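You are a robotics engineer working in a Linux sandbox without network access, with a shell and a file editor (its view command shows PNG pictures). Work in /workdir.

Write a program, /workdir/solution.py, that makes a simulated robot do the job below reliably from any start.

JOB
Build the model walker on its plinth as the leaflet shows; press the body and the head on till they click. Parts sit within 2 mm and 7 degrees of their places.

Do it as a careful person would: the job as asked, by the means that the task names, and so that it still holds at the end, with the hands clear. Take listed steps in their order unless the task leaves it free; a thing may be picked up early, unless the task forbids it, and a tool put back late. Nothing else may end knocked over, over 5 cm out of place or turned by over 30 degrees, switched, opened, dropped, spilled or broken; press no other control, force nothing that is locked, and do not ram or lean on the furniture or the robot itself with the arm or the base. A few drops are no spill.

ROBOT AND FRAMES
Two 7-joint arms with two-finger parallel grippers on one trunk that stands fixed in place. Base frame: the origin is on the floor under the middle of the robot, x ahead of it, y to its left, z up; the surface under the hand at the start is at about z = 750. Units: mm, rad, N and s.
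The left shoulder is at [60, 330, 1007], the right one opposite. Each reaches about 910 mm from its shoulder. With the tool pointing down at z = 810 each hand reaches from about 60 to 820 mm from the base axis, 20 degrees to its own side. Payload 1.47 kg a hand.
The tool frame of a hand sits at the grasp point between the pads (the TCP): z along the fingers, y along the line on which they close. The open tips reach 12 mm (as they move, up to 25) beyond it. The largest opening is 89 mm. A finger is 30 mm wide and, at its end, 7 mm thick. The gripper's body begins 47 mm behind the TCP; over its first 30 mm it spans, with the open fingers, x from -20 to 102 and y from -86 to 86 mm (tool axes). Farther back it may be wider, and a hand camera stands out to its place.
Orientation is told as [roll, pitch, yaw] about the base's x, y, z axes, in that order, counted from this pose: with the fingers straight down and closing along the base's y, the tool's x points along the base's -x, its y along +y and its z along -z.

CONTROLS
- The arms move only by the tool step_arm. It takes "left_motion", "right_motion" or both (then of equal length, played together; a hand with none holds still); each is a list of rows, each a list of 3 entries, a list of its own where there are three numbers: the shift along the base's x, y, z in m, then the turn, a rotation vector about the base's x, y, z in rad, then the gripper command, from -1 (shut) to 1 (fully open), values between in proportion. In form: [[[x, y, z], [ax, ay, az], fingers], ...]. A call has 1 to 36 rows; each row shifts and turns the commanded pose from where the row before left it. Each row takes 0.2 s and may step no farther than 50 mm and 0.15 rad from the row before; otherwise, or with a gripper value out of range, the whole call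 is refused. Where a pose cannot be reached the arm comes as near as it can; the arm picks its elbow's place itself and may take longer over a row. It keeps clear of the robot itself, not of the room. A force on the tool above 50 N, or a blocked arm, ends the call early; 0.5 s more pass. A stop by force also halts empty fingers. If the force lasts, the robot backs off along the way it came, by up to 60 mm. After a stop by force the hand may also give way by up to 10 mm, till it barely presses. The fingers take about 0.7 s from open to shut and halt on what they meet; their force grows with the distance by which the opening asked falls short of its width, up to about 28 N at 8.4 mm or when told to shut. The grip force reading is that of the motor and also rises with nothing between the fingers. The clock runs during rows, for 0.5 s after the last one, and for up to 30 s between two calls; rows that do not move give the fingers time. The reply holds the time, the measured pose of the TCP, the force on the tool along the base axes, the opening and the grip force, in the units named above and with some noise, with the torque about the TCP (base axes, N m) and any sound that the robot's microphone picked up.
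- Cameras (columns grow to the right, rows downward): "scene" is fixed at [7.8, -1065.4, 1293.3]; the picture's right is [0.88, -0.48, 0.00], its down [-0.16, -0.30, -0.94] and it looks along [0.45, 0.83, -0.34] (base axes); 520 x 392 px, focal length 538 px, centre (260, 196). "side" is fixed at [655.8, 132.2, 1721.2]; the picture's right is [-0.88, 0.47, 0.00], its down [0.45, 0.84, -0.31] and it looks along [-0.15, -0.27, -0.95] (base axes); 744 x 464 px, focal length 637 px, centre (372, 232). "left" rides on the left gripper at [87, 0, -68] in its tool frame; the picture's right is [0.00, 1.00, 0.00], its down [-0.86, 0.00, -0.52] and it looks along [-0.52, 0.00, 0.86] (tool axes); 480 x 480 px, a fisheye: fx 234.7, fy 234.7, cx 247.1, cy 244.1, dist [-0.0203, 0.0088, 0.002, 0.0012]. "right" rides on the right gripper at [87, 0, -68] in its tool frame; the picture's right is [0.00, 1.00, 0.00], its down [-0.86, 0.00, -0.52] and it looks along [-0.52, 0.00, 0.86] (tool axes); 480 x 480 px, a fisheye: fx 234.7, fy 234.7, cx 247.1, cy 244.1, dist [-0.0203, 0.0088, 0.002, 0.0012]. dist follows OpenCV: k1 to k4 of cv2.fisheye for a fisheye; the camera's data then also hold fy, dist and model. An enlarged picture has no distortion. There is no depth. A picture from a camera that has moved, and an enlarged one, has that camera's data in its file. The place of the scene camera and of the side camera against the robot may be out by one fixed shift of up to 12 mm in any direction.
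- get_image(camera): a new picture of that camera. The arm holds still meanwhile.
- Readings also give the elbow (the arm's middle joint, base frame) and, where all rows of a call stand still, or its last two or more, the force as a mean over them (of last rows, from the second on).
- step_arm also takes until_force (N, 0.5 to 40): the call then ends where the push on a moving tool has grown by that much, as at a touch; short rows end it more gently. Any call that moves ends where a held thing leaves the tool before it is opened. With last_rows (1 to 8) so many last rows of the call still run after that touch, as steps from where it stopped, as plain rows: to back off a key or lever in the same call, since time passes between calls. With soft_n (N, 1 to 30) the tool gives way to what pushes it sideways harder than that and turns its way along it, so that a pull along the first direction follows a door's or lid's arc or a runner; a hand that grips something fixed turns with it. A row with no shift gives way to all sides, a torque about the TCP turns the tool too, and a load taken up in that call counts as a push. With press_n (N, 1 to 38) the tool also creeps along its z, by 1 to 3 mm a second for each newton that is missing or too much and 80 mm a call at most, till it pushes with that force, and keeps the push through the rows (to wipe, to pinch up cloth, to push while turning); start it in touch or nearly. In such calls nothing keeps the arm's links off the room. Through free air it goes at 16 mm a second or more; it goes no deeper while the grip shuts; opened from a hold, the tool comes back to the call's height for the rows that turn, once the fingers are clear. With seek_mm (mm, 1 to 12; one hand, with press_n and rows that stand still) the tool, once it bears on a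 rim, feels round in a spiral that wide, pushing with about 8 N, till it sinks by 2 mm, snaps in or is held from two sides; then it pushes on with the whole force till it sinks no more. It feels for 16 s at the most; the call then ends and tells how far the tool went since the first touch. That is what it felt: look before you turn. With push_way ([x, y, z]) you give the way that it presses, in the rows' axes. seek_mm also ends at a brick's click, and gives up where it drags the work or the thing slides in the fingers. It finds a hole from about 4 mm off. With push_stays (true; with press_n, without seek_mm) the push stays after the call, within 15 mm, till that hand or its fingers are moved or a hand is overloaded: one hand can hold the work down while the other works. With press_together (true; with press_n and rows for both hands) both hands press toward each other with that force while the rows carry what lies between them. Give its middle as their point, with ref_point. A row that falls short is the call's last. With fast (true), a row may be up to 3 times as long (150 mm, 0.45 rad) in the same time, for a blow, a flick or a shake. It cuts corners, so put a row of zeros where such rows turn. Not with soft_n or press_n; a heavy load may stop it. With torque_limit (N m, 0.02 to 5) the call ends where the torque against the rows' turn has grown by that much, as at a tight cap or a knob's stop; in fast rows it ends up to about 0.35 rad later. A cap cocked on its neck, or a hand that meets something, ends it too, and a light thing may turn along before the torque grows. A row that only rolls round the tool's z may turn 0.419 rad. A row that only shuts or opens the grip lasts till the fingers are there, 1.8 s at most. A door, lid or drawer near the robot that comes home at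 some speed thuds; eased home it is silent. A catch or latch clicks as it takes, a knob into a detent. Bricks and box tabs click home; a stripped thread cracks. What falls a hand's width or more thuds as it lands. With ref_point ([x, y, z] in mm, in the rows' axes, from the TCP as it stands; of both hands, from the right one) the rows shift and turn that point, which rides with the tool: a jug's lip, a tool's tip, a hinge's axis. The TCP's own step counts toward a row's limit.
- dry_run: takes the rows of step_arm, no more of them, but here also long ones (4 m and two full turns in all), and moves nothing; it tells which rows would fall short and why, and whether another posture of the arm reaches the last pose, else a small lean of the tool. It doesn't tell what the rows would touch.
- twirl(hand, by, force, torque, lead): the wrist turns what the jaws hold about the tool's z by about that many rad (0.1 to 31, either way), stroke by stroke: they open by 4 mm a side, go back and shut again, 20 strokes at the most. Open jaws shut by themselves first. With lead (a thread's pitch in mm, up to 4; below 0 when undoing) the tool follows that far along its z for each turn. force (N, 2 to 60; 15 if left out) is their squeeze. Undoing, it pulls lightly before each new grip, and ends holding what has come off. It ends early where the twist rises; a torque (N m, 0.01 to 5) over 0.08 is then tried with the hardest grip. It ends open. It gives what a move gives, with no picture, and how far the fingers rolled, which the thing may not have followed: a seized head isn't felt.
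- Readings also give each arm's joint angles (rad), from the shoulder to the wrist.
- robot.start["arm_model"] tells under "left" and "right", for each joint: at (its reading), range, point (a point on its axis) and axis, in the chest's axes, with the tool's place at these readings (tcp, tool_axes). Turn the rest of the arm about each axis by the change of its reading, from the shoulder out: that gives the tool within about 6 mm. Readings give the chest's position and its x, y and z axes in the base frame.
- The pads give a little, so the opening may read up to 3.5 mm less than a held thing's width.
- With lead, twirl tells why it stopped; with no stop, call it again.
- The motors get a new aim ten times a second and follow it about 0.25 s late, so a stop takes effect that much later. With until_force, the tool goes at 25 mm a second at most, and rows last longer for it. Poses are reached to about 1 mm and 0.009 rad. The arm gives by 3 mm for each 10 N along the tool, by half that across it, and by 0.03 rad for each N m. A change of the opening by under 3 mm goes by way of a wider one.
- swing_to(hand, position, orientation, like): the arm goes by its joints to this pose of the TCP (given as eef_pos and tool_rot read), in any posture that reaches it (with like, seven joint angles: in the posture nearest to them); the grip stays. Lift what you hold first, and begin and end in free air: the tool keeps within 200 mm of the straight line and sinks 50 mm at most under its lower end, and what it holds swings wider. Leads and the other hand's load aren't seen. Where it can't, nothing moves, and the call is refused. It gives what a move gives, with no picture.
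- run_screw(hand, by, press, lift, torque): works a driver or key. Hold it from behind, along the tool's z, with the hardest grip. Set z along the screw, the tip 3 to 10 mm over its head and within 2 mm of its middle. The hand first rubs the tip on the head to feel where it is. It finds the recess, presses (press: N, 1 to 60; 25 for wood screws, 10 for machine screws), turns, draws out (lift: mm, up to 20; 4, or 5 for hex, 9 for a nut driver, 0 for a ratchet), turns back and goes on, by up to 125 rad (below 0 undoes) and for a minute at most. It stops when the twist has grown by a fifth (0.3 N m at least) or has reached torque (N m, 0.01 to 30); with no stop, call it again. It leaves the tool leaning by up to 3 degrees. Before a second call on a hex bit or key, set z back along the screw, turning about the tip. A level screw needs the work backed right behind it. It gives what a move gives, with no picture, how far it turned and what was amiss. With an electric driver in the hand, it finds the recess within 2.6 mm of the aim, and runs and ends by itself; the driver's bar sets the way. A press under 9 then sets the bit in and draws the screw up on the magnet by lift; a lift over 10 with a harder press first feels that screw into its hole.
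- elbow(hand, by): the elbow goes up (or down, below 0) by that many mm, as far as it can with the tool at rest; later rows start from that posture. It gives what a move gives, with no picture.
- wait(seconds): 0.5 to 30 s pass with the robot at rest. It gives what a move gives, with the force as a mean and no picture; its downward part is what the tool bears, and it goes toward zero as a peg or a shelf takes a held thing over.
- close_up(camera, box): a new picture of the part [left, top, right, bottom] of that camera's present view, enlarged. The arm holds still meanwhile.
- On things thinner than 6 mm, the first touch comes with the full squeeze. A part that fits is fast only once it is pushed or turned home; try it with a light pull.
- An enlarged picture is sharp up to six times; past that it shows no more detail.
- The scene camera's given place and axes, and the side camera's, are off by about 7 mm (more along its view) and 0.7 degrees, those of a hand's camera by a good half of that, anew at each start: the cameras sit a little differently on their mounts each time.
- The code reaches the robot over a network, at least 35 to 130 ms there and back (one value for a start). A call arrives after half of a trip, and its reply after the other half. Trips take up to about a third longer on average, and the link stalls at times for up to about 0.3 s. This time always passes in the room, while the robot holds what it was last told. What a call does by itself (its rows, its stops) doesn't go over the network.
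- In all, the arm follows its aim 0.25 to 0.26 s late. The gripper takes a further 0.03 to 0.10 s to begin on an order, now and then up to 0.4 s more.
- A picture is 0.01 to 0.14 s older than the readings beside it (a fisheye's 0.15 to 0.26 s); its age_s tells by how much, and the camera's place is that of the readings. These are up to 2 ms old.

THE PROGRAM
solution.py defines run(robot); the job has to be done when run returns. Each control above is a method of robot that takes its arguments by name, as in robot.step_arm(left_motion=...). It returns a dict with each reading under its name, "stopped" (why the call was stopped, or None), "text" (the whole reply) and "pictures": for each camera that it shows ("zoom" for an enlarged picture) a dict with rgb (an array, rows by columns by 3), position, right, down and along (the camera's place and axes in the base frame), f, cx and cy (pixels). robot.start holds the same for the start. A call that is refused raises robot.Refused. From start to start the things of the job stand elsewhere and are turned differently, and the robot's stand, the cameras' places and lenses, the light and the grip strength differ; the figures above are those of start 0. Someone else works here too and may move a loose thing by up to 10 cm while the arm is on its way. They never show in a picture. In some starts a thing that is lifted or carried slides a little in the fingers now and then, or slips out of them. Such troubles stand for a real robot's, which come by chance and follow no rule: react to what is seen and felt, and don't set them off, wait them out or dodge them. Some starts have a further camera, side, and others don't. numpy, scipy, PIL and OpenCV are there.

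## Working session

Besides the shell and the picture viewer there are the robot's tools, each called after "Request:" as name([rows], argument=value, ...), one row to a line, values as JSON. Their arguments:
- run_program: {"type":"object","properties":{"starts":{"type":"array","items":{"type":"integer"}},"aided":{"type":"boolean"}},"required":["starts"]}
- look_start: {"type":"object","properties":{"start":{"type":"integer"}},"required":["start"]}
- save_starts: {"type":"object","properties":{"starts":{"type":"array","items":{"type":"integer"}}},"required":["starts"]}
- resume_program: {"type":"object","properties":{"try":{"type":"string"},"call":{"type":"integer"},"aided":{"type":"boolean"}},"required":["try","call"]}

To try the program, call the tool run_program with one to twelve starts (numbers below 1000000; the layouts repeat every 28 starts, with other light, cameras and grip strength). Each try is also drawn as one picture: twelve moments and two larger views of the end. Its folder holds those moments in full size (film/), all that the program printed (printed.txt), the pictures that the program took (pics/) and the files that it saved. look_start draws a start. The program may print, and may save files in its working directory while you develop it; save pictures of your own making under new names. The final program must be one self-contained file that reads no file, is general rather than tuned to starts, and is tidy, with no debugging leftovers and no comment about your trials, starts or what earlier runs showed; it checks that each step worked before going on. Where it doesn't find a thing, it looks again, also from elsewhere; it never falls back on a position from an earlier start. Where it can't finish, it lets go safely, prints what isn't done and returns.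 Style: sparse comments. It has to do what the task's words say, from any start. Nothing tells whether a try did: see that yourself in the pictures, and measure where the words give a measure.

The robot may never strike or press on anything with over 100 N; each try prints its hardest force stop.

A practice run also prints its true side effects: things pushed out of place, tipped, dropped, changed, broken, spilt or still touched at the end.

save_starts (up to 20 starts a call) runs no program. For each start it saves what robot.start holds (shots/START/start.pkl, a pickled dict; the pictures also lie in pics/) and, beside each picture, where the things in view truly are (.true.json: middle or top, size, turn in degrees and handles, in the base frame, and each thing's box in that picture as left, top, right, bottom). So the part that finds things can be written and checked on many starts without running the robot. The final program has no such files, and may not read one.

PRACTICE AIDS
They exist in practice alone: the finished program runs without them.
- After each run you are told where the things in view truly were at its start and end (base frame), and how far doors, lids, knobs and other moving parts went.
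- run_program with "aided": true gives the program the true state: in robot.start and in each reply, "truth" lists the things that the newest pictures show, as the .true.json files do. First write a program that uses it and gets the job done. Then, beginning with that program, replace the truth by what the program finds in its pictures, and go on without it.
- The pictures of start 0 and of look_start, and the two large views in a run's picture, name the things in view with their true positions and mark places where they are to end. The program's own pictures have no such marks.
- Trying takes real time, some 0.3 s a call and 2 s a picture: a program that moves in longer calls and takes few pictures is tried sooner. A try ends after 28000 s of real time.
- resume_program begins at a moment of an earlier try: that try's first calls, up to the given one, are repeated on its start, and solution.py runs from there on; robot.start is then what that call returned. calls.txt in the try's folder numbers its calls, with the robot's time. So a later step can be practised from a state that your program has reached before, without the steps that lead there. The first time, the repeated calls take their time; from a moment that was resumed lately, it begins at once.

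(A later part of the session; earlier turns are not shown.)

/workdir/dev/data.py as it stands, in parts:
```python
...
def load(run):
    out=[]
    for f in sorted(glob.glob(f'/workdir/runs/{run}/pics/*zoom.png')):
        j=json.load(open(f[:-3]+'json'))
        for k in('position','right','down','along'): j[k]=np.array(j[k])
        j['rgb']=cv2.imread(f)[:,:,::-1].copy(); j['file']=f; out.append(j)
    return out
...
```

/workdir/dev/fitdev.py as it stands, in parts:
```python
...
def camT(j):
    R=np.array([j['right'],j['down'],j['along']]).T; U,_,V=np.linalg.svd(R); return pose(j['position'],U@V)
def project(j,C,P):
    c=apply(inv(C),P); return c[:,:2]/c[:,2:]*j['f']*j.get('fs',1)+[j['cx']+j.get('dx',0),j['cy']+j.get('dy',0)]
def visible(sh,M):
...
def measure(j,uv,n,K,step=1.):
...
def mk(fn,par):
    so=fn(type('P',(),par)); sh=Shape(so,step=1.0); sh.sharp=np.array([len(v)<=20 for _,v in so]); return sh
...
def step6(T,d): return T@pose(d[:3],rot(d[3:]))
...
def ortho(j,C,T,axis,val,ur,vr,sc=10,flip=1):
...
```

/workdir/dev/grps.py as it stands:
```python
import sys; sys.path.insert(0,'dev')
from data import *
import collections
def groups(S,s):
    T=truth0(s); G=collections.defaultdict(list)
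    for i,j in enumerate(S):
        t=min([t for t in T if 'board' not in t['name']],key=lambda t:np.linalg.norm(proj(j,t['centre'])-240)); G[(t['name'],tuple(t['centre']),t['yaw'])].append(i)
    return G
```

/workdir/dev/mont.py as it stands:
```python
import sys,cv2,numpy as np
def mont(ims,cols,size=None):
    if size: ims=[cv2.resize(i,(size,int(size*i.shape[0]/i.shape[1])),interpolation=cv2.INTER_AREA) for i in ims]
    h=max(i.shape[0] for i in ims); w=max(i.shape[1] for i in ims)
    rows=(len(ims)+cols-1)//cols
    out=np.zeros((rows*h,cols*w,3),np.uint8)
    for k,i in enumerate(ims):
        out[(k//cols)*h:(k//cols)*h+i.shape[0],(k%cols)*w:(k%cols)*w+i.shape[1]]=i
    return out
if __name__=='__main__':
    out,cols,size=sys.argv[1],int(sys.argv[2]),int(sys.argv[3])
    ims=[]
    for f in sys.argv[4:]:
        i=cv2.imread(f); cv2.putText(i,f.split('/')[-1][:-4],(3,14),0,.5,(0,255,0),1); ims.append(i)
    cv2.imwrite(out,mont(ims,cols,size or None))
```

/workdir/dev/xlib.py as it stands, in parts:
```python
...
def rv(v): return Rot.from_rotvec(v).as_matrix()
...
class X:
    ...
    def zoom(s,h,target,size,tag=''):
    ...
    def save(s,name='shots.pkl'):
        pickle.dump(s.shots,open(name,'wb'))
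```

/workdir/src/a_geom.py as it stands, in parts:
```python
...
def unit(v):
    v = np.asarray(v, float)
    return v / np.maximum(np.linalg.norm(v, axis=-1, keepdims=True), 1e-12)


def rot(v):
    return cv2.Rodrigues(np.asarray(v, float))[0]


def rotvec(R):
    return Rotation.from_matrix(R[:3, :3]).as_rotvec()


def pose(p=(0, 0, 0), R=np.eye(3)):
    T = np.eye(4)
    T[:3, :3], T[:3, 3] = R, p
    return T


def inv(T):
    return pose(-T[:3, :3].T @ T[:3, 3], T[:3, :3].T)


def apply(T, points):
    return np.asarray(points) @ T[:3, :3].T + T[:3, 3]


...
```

View /workdir/pics/m.png

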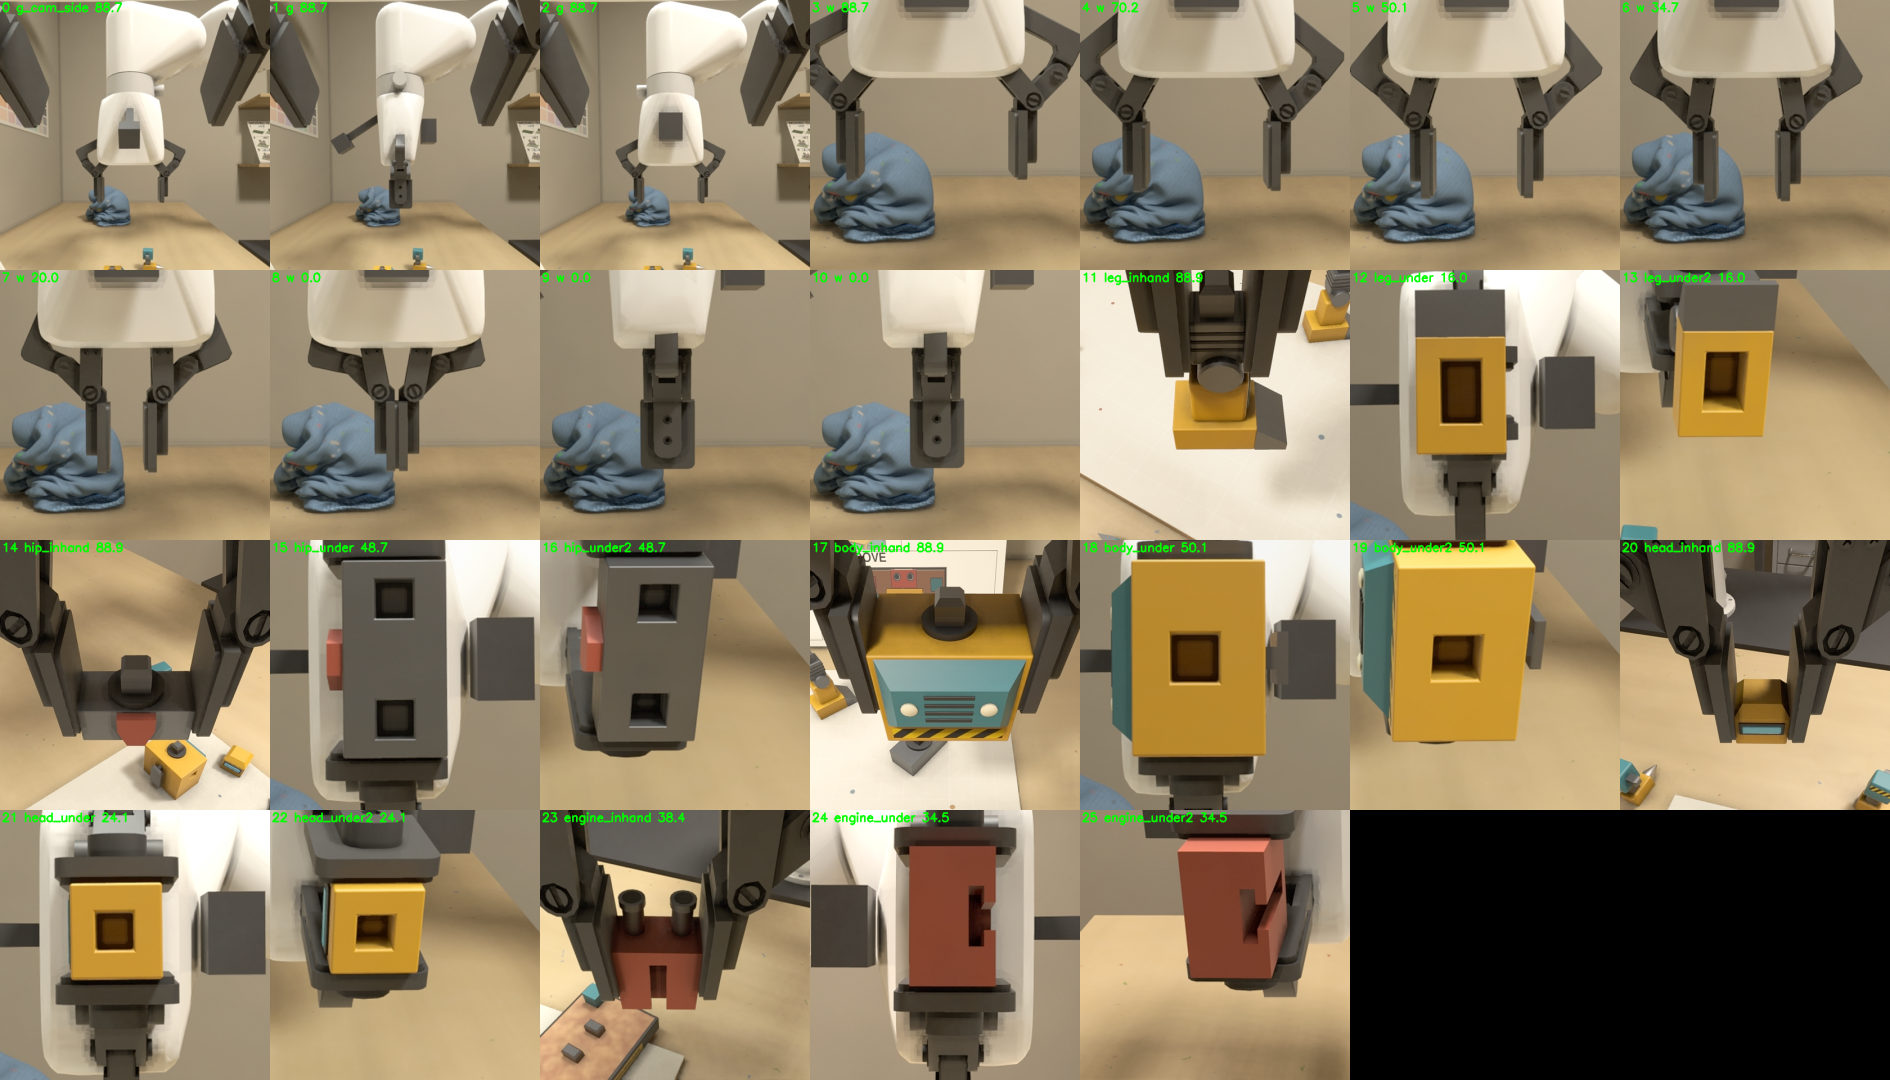

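```bash
cd /workdir/dev; cat > und.py <<'EOF'
exec(open('/workdir/dev/fitdev.py').read()); exec(open('/workdir/dev/models.py').read())
from mont import mont
OBS,POS,CAL,PAR=pickle.load(open('/workdir/dev/state.pkl','rb'))
S=pickle.load(open('/workdir/runs/009_start12/shots.pkl','rb'))
FS={'right':1-.0025,'left':1.0019}
for z in S: z['fs']=FS[z['hand']]
cam=lambda z:camT(z)@CAL[(12,z['hand'])]
R0=np.diag([-1.,1,-1])
def fit(sh,T,views,Ks=(25,20,15,12,10,8,6,4,3,3,3)):
    for K in Ks:
        H=np.diag([1,1,1,400,400,400.])*.3;g=np.zeros(6)
        for j,C in views:
            i,out,sil=visible(sh,inv(T)@C); P=sh.edges[i,:3]; W=apply(T,P); uv=project(j,C,W)
            t=unit(project(j,C,apply(T,P+.1*sh.edges[i,3:6]))-uv); nn=np.c_[-t[:,1],t[:,0]]
            d,w=measure(j,uv,nn,K); c=apply(inv(C),W)
            Gp=(np.c_[nn,-(nn*c[:,:2]).sum(1)/c[:,2]]*j['f']/c[:,2:])@(inv(C)@T)[:3,:3]
            J=np.c_[Gp,np.cross(P,Gp)]; ww=w/(1+(d/max(K/4,.6))**2); H+=J.T@(J*ww[:,None]); g+=J.T@(ww*d)
        T=step6(T,np.linalg.solve(H,g))
    return T,np.median(abs(d))
ims=[]
for k,i0,alongy,tipz,oy in(('leg',11,1,45,5),('hip',14,0,4,0),('body',17,0,15,0),('head',20,0,4,0),('engine',23,0,12,0)):
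    sh=mk(globals()[k],PAR[k]); G=pose((0,oy,tipz+24),rot(Z*(0 if alongy else np.pi/2))@R0)
    if k=='leg': G[:3,3]=(0,0,tipz+24)
    views=[(S[i],inv(pose(*S[i]['other']))@cam(S[i])) for i in(i0+1,i0+2)]
    T,r=fit(sh,inv(G),views)
    z=S[i0]; tool=pose(z['tcp'],Rotation.from_euler('xyz',z['rot']).as_matrix()@R0)
    T2,r2=fit(sh,T,[(z,inv(tool)@cam(z))],(10,8,6,4,3,3,3))
    print(k,'other cam',T[:3,3].round(2),rotvec(T@G).round(3),round(r,2),' own',T2[:3,3].round(2),rotvec(T2@G).round(3),round(r2,2))
    ims.append(ortho(views[0][0],views[0][1],T,2,0,(-21,21),(-17,17),12))
    if k=='engine': ims.append(ortho(z,inv(tool)@cam(z),T2,1,-10.5,(-21,21),(0,34),12))
cv2.imwrite('/workdir/pics/m.png',mont(ims,3))
ims=[]
for i,ax,val,ur,vr,sc in((1,1,0,(-70,130),(-250,40),2.2),(2,0,0,(-110,110),(-250,40),2.2),(3,0,-15,(-70,0),(-55,30),7),(5,0,-15,(-70,0),(-55,30),7),(7,0,-15,(-70,0),(-55,30),7),(9,1,0,(-30,30),(-55,30),7)):
    z=S[i]; ims.append(ortho(z,cam(z),pose(*z['other']),ax,val,ur,vr,sc))
cv2.imwrite('/workdir/pics/m2.png',mont(ims,3))
EOF
python3 und.py
```

```text
leg other cam [ 1.71 -0.5  65.5 ] [-0.052  0.051  0.004] 1.5  own [ 2.77 -0.75 65.59] [-0.044  0.073  0.011] 1.2
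hip other cam [-1.8  -0.34 27.58] [ 0.008  0.014 -0.002] 0.47  own [-2.84 -0.05 28.39] [-0.001 -0.001  0.001] 0.3
body other cam [-0.34 -0.8  39.29] [-0.023  0.005 -0.003] 0.96  own [ 0.07 -0.71 36.56] [-0.015 -0.038  0.003] 1.1
head other cam [ 0.08  0.33 28.25] [-0.083  0.012  0.003] 0.81  own [-0.91  0.11 28.99] [-0.012 -0.002 -0.   ] 0.44
engine other cam [-0.53  0.04 36.92] [0.011 0.003 0.001] 0.95  own [-0.41  0.72 35.39] [-0.019 -0.002  0.002] 0.21
```

View /workdir/pics/m.png

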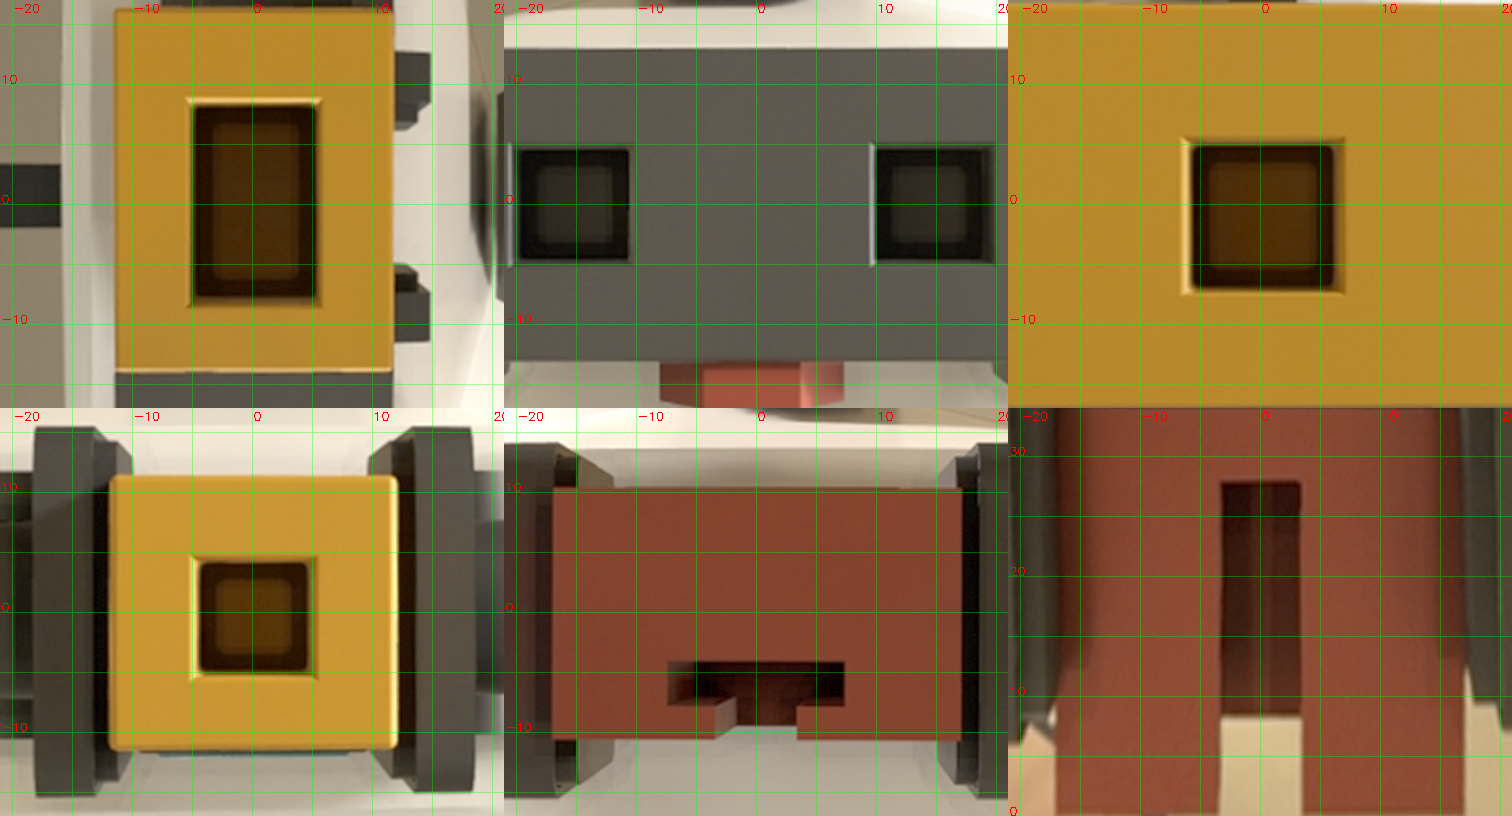

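View /workdir/pics/m2.png

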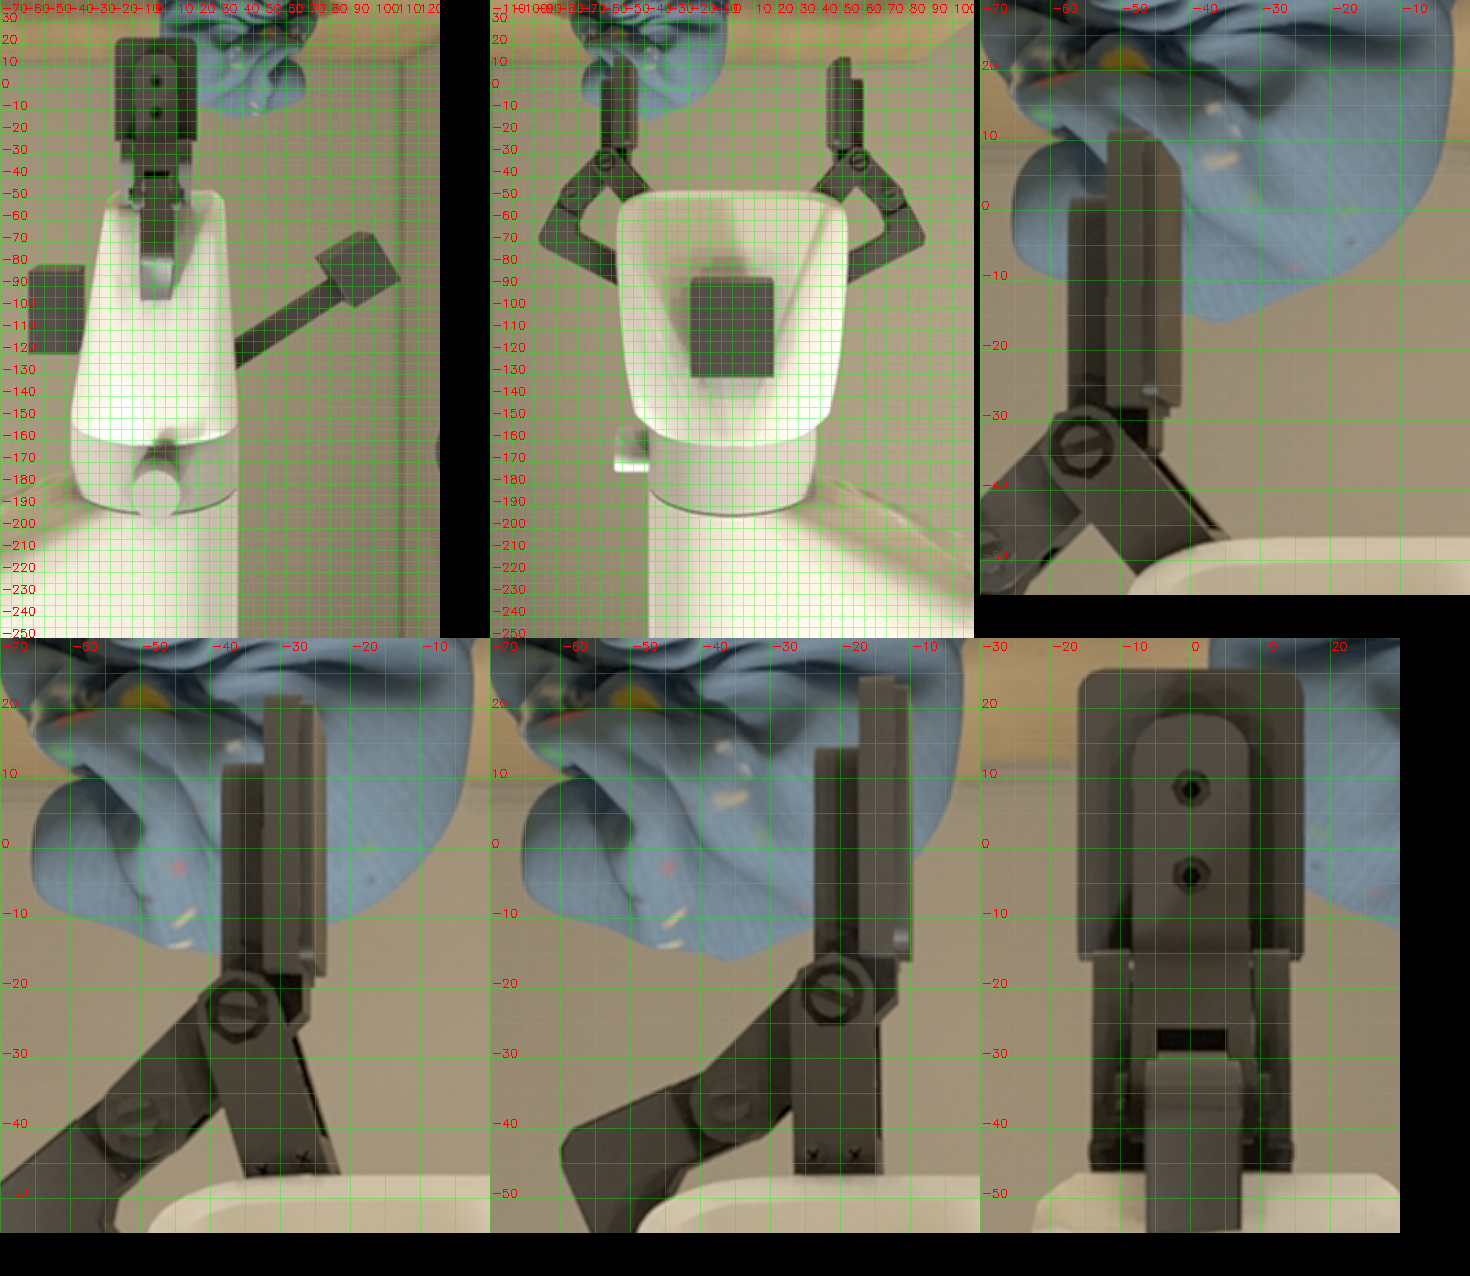

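```bash
cd /workdir
cd dev; cat > e5.py <<'EOF'
def run(robot):
    x=X(robot); h='right'
    def swing(h,p,R,**k):
        x.last=robot.swing_to(hand=h,position=list(map(float,p)),orientation=list(Rot.from_matrix(R@R0).as_euler('xyz')),**k)
        print('swing',h,np.round(x.pose(h)[0]-p,1),x.last[h+'_tool_rot'],x.last['stopped'],x.last[h+'_joint angles'],x.last['t'])
    swing('left',[350,450,1050],rv([0,0,1])@R0)
    P=np.array([480,47,900.]); swing(h,P,R0)
    cmd=np.zeros(3); cr=np.zeros(3)
    def st(d,w=(0,0,0),n=1,z=0,**k):
        nonlocal cmd,cr
        t0=time.time(); x.last=robot.step_arm(right_motion=[[list(np.array(d)/n/1000),list(np.array(w)/n),1]]*n+[[[0,0,0],[0,0,0],1]]*z,**k); cmd=cmd+d; cr=cr+w
        print(np.round(d,2),np.round(w,3),n,z,k,'-> err',np.round(x.pose(h)[0]-P-cmd,1),np.round(x.last[h+'_tool_rot']-cr,3),x.last['t'],round(time.time()-t0,2))
    for i in range(2): st([0,0,0])
    for d in ([.3,0,0],[.3,0,0],[.3,0,0],[-.6,0,0],[0,1,0],[0,-1,0],[0,0,2],[0,0,-2],[0,0,-5],[0,0,5],[5,0,0],[-5,0,0]): st(d)
    for w in ([.004,0,0],[.004,0,0],[-.008,0,0],[0,0,.02],[0,0,-.02]): st([0,0,0],w)
    for k in range(2):
        st([0,0,-12],n=6); st([0,0,0]); st([0,0,12],n=6,z=2); st([0,0,0])
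    st([0,0,-12],n=6,until_force=5); st([0,0,12],n=6)
    for d in ([0,40,0],[0,-40,0]):
        st(d)
        for k in range(2):
            t0=time.time(); z=x.zoom(h,[494,47,775],150); print('pic',z['position'],z['age_s'],time.time()-t0); x.last=robot.wait(seconds=1)
    swing(h,[420,0,950],rv([0,0,-1])@R0)
    for k in range(2):
        z=x.zoom(h,[494,47,775],150); print('pic',z['position'],z['age_s']); x.last=robot.wait(seconds=1)
    x.save()
EOF
cat xlib.py e5.py > ../solution.py
```

```text
(no output)
```

Request:
run_program(starts=[17])

```text
start 17: the program ran to its end; ended at 46 s after 46 calls; force stops 0; side effects: none; picture: runs/010_start17/film.png
truly, at the start (base frame, mm): display plinth middle [494.0, 47.0, 775.0], turned -45.0 degrees; walker leg middle [377.0, -123.0, 783.0], turned 14.0 degrees; walker leg middle [351.0, 219.0, 783.0], turned 114.0 degrees; walker hip block middle [613.0, 42.0, 774.0], turned -79.0 degrees; engine pack middle [659.0, 225.0, 782.0], turned 170.0 degrees; claw arm middle [566.0, 346.0, 775.0], turned -36.0 degrees; drill arm middle [451.0, -239.0, 775.0], turned 64.0 degrees; walker body middle [611.0, -164.0, 785.0], turned -30.0 degrees; walker head middle [680.0, 177.0, 769.0], turned 94.0 degrees; cream project board middle [605.0, 50.0, 754.0], turned -90.0 degrees
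truly, at the end (base frame, mm): display plinth middle [494.0, 47.0, 775.0], turned -45.0 degrees; walker leg middle [377.0, -123.0, 783.0], turned 14.0 degrees; walker leg middle [351.0, 219.0, 783.0], turned 114.0 degrees; walker hip block middle [613.0, 42.0, 774.0], turned -79.0 degrees; engine pack middle [659.0, 225.0, 782.0], turned 170.0 degrees; claw arm middle [566.0, 346.0, 775.0], turned -36.0 degrees; drill arm middle [451.0, -239.0, 775.0], turned 64.0 degrees; walker body middle [611.0, -164.0, 785.0], turned -30.0 degrees; walker head middle [680.0, 177.0, 769.0], turned 94.0 degrees; cream project board middle [605.0, 50.0, 754.0], turned -90.0 degrees
02  0.     0.003] 8.7 0.47
[0 1 0] [0 0 0] 1 0 {} -> err [-0.2  0.2  0.3] [-0.002  0.     0.003] 9.4 0.43
[ 0 -1  0] [0 0 0] 1 0 {} -> err [-0.7  0.3 -0.1] [-0.003  0.     0.003] 10.2 0.46
[0 0 2] [0 0 0] 1 0 {} -> err [ 0.3 -0.3  0.4] [-0.002 -0.002  0.003] 10.9 0.5
[ 0  0 -2] [0 0 0] 1 0 {} -> err [-0.8  0.3  0. ] [-0.003  0.     0.005] 11.7 0.9
[ 0  0 -5] [0 0 0] 1 0 {} -> err [0.3 0.  0.4] [-0.002  0.     0.003] 12.4 0.47
[0 0 5] [0 0 0] 1 0 {} -> err [ 0.4  0.4 -0.3] [-0.002  0.     0.003] 13.2 0.51
[5 0 0] [0 0 0] 1 0 {} -> err [0.1 0.3 0.2] [-0.002  0.     0.003] 14.0 0.45
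[-5  0  0] [0 0 0] 1 0 {} -> err [-0.5  0.3 -0.3] [-0.003  0.     0.005] 14.7 0.42
[0 0 0] [0.004 0.    0.   ] 1 0 {} -> err [0.4 1.2 0.5] [-0.006  0.     0.003] 15.5 0.47
[0 0 0] [0.004 0.    0.   ] 1 0 {} -> err [-0.1  0.6 -0.4] [0.001 0.002 0.004] 16.2 0.41
[0 0 0] [-0.008  0.     0.   ] 1 0 {} -> err [-0.1  0.6 -0.3] [-0.002  0.     0.006] 17.0 0.97
[0 0 0] [0.   0.   0.02] 1 0 {} -> err [ 0.1  0.3 -0.2] [-0.002  0.    -0.003] 17.8 0.48
[0 0 0] [ 0.    0.   -0.02] 1 0 {} -> err [ 0.   0.4 -0.2] [-0.002  0.     0.002] 18.5 0.53
[  0   0 -12] [0 0 0] 6 0 {} -> err [-0.4 -0.8  0.4] [-0.002  0.     0.   ] 20.3 0.94
[0 0 0] [0 0 0] 1 0 {} -> err [-0.4 -0.7  0.6] [-0.002  0.     0.002] 21.0 0.54
[ 0  0 12] [0 0 0] 6 2 {} -> err [ 0.2  0.1 -0.5] [-0.002  0.     0.002] 23.2 1.26
[0 0 0] [0 0 0] 1 0 {} -> err [ 0.2  0.  -0.6] [-0.002  0.     0.002] 23.9 0.95
[  0   0 -12] [0 0 0] 6 0 {} -> err [0.6 0.2 0.6] [-0.002  0.     0.002] 25.7 0.95
[0 0 0] [0 0 0] 1 0 {} -> err [0.6 0.2 0.7] [-0.002  0.     0.002] 26.5 0.44
[ 0  0 12] [0 0 0] 6 2 {} -> err [0.  0.7 0.4] [-0.002  0.     0.002] 28.6 1.1
[0 0 0] [0 0 0] 1 0 {} -> err [0.  0.7 0.3] [-0.002  0.     0.002] 29.4 0.92
[  0   0 -12] [0 0 0] 6 0 {'until_force': 5} -> err [ 0.6 -0.5 -0.1] [-0.002  0.     0.   ] 31.1 1.01
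[ 0  0 12] [0 0 0] 6 0 {} -> err [-0.2  0.3 -0.1] [-0.002  0.     0.002] 32.9 1.02
[ 0 40  0] [0 0 0] 1 0 {} -> err [ 0.6  0.4 -0.2] [-0.005  0.    -0.002] 33.7 0.52
pic [394.1  88.4 967.7] 0.216 1.2793633937835693
pic [393.7  88.8 967.8] 0.216 0.7504899501800537
[  0 -40   0] [0 0 0] 1 0 {} -> err [ 1.5 -1.   0.6] [-0.002 -0.002  0.   ] 37.8 0.63
pic [395.   46.7 968.5] 0.204 0.9933521747589111
pic [394.9  47.1 968.5] 0.214 1.0026912689208984
swing right [-0.6 -0.  -0.3] [0.005, -0.002, -1.003] None [0.955, 0.077, -0.216, 2.005, 0.016, 1.058, -1.407] 42.8
pic [ 372.8   73.5 1017.8] 0.202
pic [ 372.9   73.5 1017.7] 0.213
```

```bash
cd /workdir; cut -c1-130 runs/010_start17/printed.txt | head -22; python3 - <<'EOF'
import pickle,cv2,numpy as np
S=pickle.load(open('runs/010_start17/shots.pkl','rb'))
for a,b in((0,1),(2,3),(4,5)):
    g=[cv2.cvtColor(S[i]['rgb'],cv2.COLOR_RGB2GRAY).astype('float32') for i in(a,b)]
    print(cv2.phaseCorrelate(*g)[0],[(S[i]['f'],S[i]['cx'],S[i]['cy']) for i in(a,b)])
EOF
```

```text
swing left [-0.3  0.8  0.3] [0.0, 0.002, 1.002] None [0.463, -0.733, -0.606, 2.297, -0.393, 1.491, -2.119] 1.3
swing right [ 0.2 -0.2  0.5] [-0.002, 0.0, 0.005] None [0.599, 0.379, 0.154, 1.745, -0.07, 1.023, -2.368] 3.3
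[0 0 0] [0 0 0] 1 0 {} -> err [-0.3  0.2  0.3] [-0.002  0.     0.003] 4.9 0.78
[0 0 0] [0 0 0] 1 0 {} -> err [-0.2  0.2  0.4] [-0.002  0.     0.003] 5.6 0.44
[0.3 0.  0. ] [0 0 0] 1 0 {} -> err [ 0.4 -0.4  0.4] [-0.002  0.     0.003] 6.4 0.87
[0.3 0.  0. ] [0 0 0] 1 0 {} -> err [ 0.  -0.3  0.3] [-0.002  0.     0.003] 7.1 0.45
[0.3 0.  0. ] [0 0 0] 1 0 {} -> err [-0.3 -0.3  0.4] [-0.002  0.     0.003] 7.9 0.46
[-0.6  0.   0. ] [0 0 0] 1 0 {} -> err [ 0.3 -0.3  0.4] [-0.002  0.     0.003] 8.7 0.47
[0 1 0] [0 0 0] 1 0 {} -> err [-0.2  0.2  0.3] [-0.002  0.     0.003] 9.4 0.43
[ 0 -1  0] [0 0 0] 1 0 {} -> err [-0.7  0.3 -0.1] [-0.003  0.     0.003] 10.2 0.46
[0 0 2] [0 0 0] 1 0 {} -> err [ 0.3 -0.3  0.4] [-0.002 -0.002  0.003] 10.9 0.5
[ 0  0 -2] [0 0 0] 1 0 {} -> err [-0.8  0.3  0. ] [-0.003  0.     0.005] 11.7 0.9
[ 0  0 -5] [0 0 0] 1 0 {} -> err [0.3 0.  0.4] [-0.002  0.     0.003] 12.4 0.47
[0 0 5] [0 0 0] 1 0 {} -> err [ 0.4  0.4 -0.3] [-0.002  0.     0.003] 13.2 0.51
[5 0 0] [0 0 0] 1 0 {} -> err [0.1 0.3 0.2] [-0.002  0.     0.003] 14.0 0.45
[-5  0  0] [0 0 0] 1 0 {} -> err [-0.5  0.3 -0.3] [-0.003  0.     0.005] 14.7 0.42
[0 0 0] [0.004 0.    0.   ] 1 0 {} -> err [0.4 1.2 0.5] [-0.006  0.     0.003] 15.5 0.47
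[0 0 0] [0.004 0.    0.   ] 1 0 {} -> err [-0.1  0.6 -0.4] [0.001 0.002 0.004] 16.2 0.41
[0 0 0] [-0.008  0.     0.   ] 1 0 {} -> err [-0.1  0.6 -0.3] [-0.002  0.     0.006] 17.0 0.97
[0 0 0] [0.   0.   0.02] 1 0 {} -> err [ 0.1  0.3 -0.2] [-0.002  0.    -0.003] 17.8 0.48
[0 0 0] [ 0.    0.   -0.02] 1 0 {} -> err [ 0.   0.4 -0.2] [-0.002  0.     0.002] 18.5 0.53
[  0   0 -12] [0 0 0] 6 0 {} -> err [-0.4 -0.8  0.4] [-0.002  0.     0.   ] 20.3 0.94
(8.027910162509613, -5.656378866696201) [(606.6, 375.6, 288.1), (604.4, 381.9, 288.1)]
(3.8533763551875495, -5.134429871045199) [(622.4, 236.9, 292.6), (626.9, 238.6, 291.4)]
(-0.37002870619016903, 0.7802305743791749) [(675.2, -34.5, 409.5), (675.2, -34.5, 407.8)]
```

```bash
cd /workdir; ls; ls src dev runs; cat src/a_geom.py
```

```text
dev
pics
runs
shots
solution.py
src
start0
dev:
ba.py
data.py
e1.py
e2.py
e3.py
e4.py
e5.py
fitdev.py
grps.py
init.py
models.py
mont.py
ov.py
state.pkl
stitch.py
und.py
xlib.py

runs:
002_start1
004_start0
005_start0
006_start17
007_start17
008_start12
009_start12
010_start17

src:
a_geom.py
"""Builds the model walker on its plinth. Units: mm, rad, N. Poses are 4x4 matrices."""
import itertools
import math

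import cv2
import numpy as np
from scipy.spatial import ConvexHull, cKDTree
from scipy.spatial.transform import Rotation

# ---------------------------------------------------------------- geometry

X, Y, Z = np.eye(3)


def unit(v):
    v = np.asarray(v, float)
    return v / np.maximum(np.linalg.norm(v, axis=-1, keepdims=True), 1e-12)


def rot(v):
    return cv2.Rodrigues(np.asarray(v, float))[0]


def rotvec(R):
    return Rotation.from_matrix(R[:3, :3]).as_rotvec()


def pose(p=(0, 0, 0), R=np.eye(3)):
    T = np.eye(4)
    T[:3, :3], T[:3, 3] = R, p
    return T


def inv(T):
    return pose(-T[:3, :3].T @ T[:3, 3], T[:3, :3].T)


def apply(T, points):
    return np.asarray(points) @ T[:3, :3].T + T[:3, 3]


def shifted(T, d):
    return pose(T[:3, 3] + d, T[:3, :3])


def turned(T, w, about):
    R = rot(w)
    return pose(about + R @ (T[:3, 3] - about), R @ T[:3, :3])


def gap(A, B, point=(0, 0, 0)):
    """Distance (at a point of the body) and angle between two poses."""
    cos = (np.trace(A[:3, :3].T @ B[:3, :3]) - 1) / 2
    return np.linalg.norm(apply(A, point) - apply(B, point)), math.acos(min(1, max(-1, cos)))


def angle(a, b):
    return math.acos(min(1, max(-1, float(unit(a) @ unit(b)))))


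def tilt(T):
    return angle(T[:3, 2], Z)


def heading(T):
    return math.atan2(T[1, 0] - T[0, 1], T[0, 0] + T[1, 1])


def wrap(a):
    return (a + math.pi) % (2 * math.pi) - math.pi


def arc(a, b):
    """The shortest rotation that takes direction a to b."""
    axis = np.cross(a, b)
    if np.linalg.norm(axis) < 1e-6:
        axis = np.cross(a, X if abs(unit(a)[0]) < .9 else Y)
    return rot(unit(axis) * angle(a, b))


def sphere(n):
    k = np.arange(n) + .5
    z, a = 1 - 2 * k / n, k * math.pi * (3 - 5 ** .5)
    return np.c_[np.sqrt(1 - z * z) * np.cos(a), np.sqrt(1 - z * z) * np.sin(a), z]


def box(x, y, z, r=0):
    """Corners of a box given by its three ranges (a number: symmetric), rounded by r."""
    spans = np.array([(-s, s) if np.isscalar(s) else s for s in (x, y, z)], float)
    if not r:
        return np.array(list(itertools.product(*spans)))
    octant = unit([d for d in itertools.product(range(3), repeat=3) if sum(d) == 2])
    middle, half = spans.mean(1), np.abs(np.diff(spans)[:, 0]) / 2 - r
    return np.vstack([middle + np.array(s) * (half + r * octant)
                      for s in itertools.product((-1, 1), repeat=3)])


def disc(axis, centre, radius, n=16):
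    a = np.arange(n) * 2 * math.pi / n
    return np.roll(np.c_[0 * a, np.cos(a), np.sin(a)], axis, 1) * radius * 1.01 + centre


def rod(axis, centre, radius, span):
    return np.vstack([disc(axis, np.add(centre, np.eye(3)[axis] * s), radius) for s in span])


def peg(x, y, z0, z1, chamfer, inset):
    return np.vstack([box(x, y, (z0, z1 - chamfer)), box(x - inset, y - inset, (z1, z1))])


YELLOW, TEAL, RED, GREY, CLAY, WHITE, WOOD, PLAIN = range(8)


class Shape:
    """A union of coloured convex solids, each given by its corner points."""

    def __init__(self, solids, step=1.5):
        self.colours = np.array([c for c, _ in solids] + [-1])
        self.solids = [np.asarray(v, float) for _, v in solids]
        self.corners = np.vstack(self.solids)
        self.low, self.high = self.corners.min(0), self.corners.max(0)
        self.centre = (self.low + self.high) / 2
        self.radius = np.linalg.norm(self.corners - self.centre, axis=1).max()
        self.hull = self.corners[ConvexHull(self.corners).vertices]
        self.planes, self.facets, edges = [], [], []
        for k, verts in enumerate(self.solids):
            hull = ConvexHull(verts)
            eq = hull.equations
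            self.planes.append(eq[np.unique(eq.round(4), axis=0, return_index=True)[1]])
            self.facets += [(k, verts[tri], e[:3]) for tri, e in zip(hull.simplices, eq)]
            for i, (tri, around) in enumerate(zip(hull.simplices, hull.neighbors)):
                for m, j in enumerate(around):
                    if j > i and eq[i, :3] @ eq[j, :3] < .9999:
                        a, b = verts[np.delete(tri, m)]
                        length = np.linalg.norm(b - a)
                        n = int(length / step + .5)
                        edges += [np.r_[a + (b - a) * (s + .5) / n, (b - a) / length, eq[i, :3], eq[j, :3], k]
                                  for s in range(n)]
        self.edges = np.array(edges)
        self.balls = np.array([np.r_[v.mean(0), np.linalg.norm(v - v.mean(0), axis=1).max()]
                               for v in self.solids])

    def cast(self, origin, rays):
        """For unit rays from one origin: how far off the first solid is, and its number (-1: none)."""
        depth, first = np.full(len(rays), np.inf), np.full(len(rays), -1)
        to = self.balls[:, :3] - origin
        near = (to ** 2).sum(1) - (rays @ to.T) ** 2 < self.balls[:, 3] ** 2
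        for k in np.flatnonzero(near.any(0)):
            i = np.flatnonzero(near[:, k])
            normals, offsets = self.planes[k][:, :3], self.planes[k][:, 3]
            slope = normals @ rays[i].T + 1e-12
            t = -(normals @ origin + offsets)[:, None] / slope
            enter = np.where(slope < 0, t, 0).max(0)
            hit = (enter < np.where(slope > 0, t, np.inf).min(0)) & (enter < depth[i])
            depth[i[hit]], first[i[hit]] = enter[hit], k
        return depth, first

    def distance(self, points):
        """About how far points are from the shape; below zero inside."""
        return np.min([(p[:, :3] @ points.T + p[:, 3:]).max(0) for p in self.planes], axis=0)

    def surface(self, step):
        """Points spread over the outer surface, with their normals and colours."""
        rng = np.random.default_rng(0)
        solid, corners, normals = (np.array(v) for v in zip(*self.facets))
        area = np.linalg.norm(np.cross(corners[:, 1] - corners[:, 0], corners[:, 2] - corners[:, 0]), axis=1) / 2
        i = np.searchsorted(np.cumsum(area), np.arange(step ** 2 / 2, area.sum() - 1e-6, step ** 2))
        points = np.einsum('nk,nkd->nd', rng.dirichlet((1, 1, 1), len(i)), corners[i])
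        outer = self.distance(points + .05 * normals[i]) > 0
        return points[outer], normals[i][outer], self.colours[solid[i]][outer]
```

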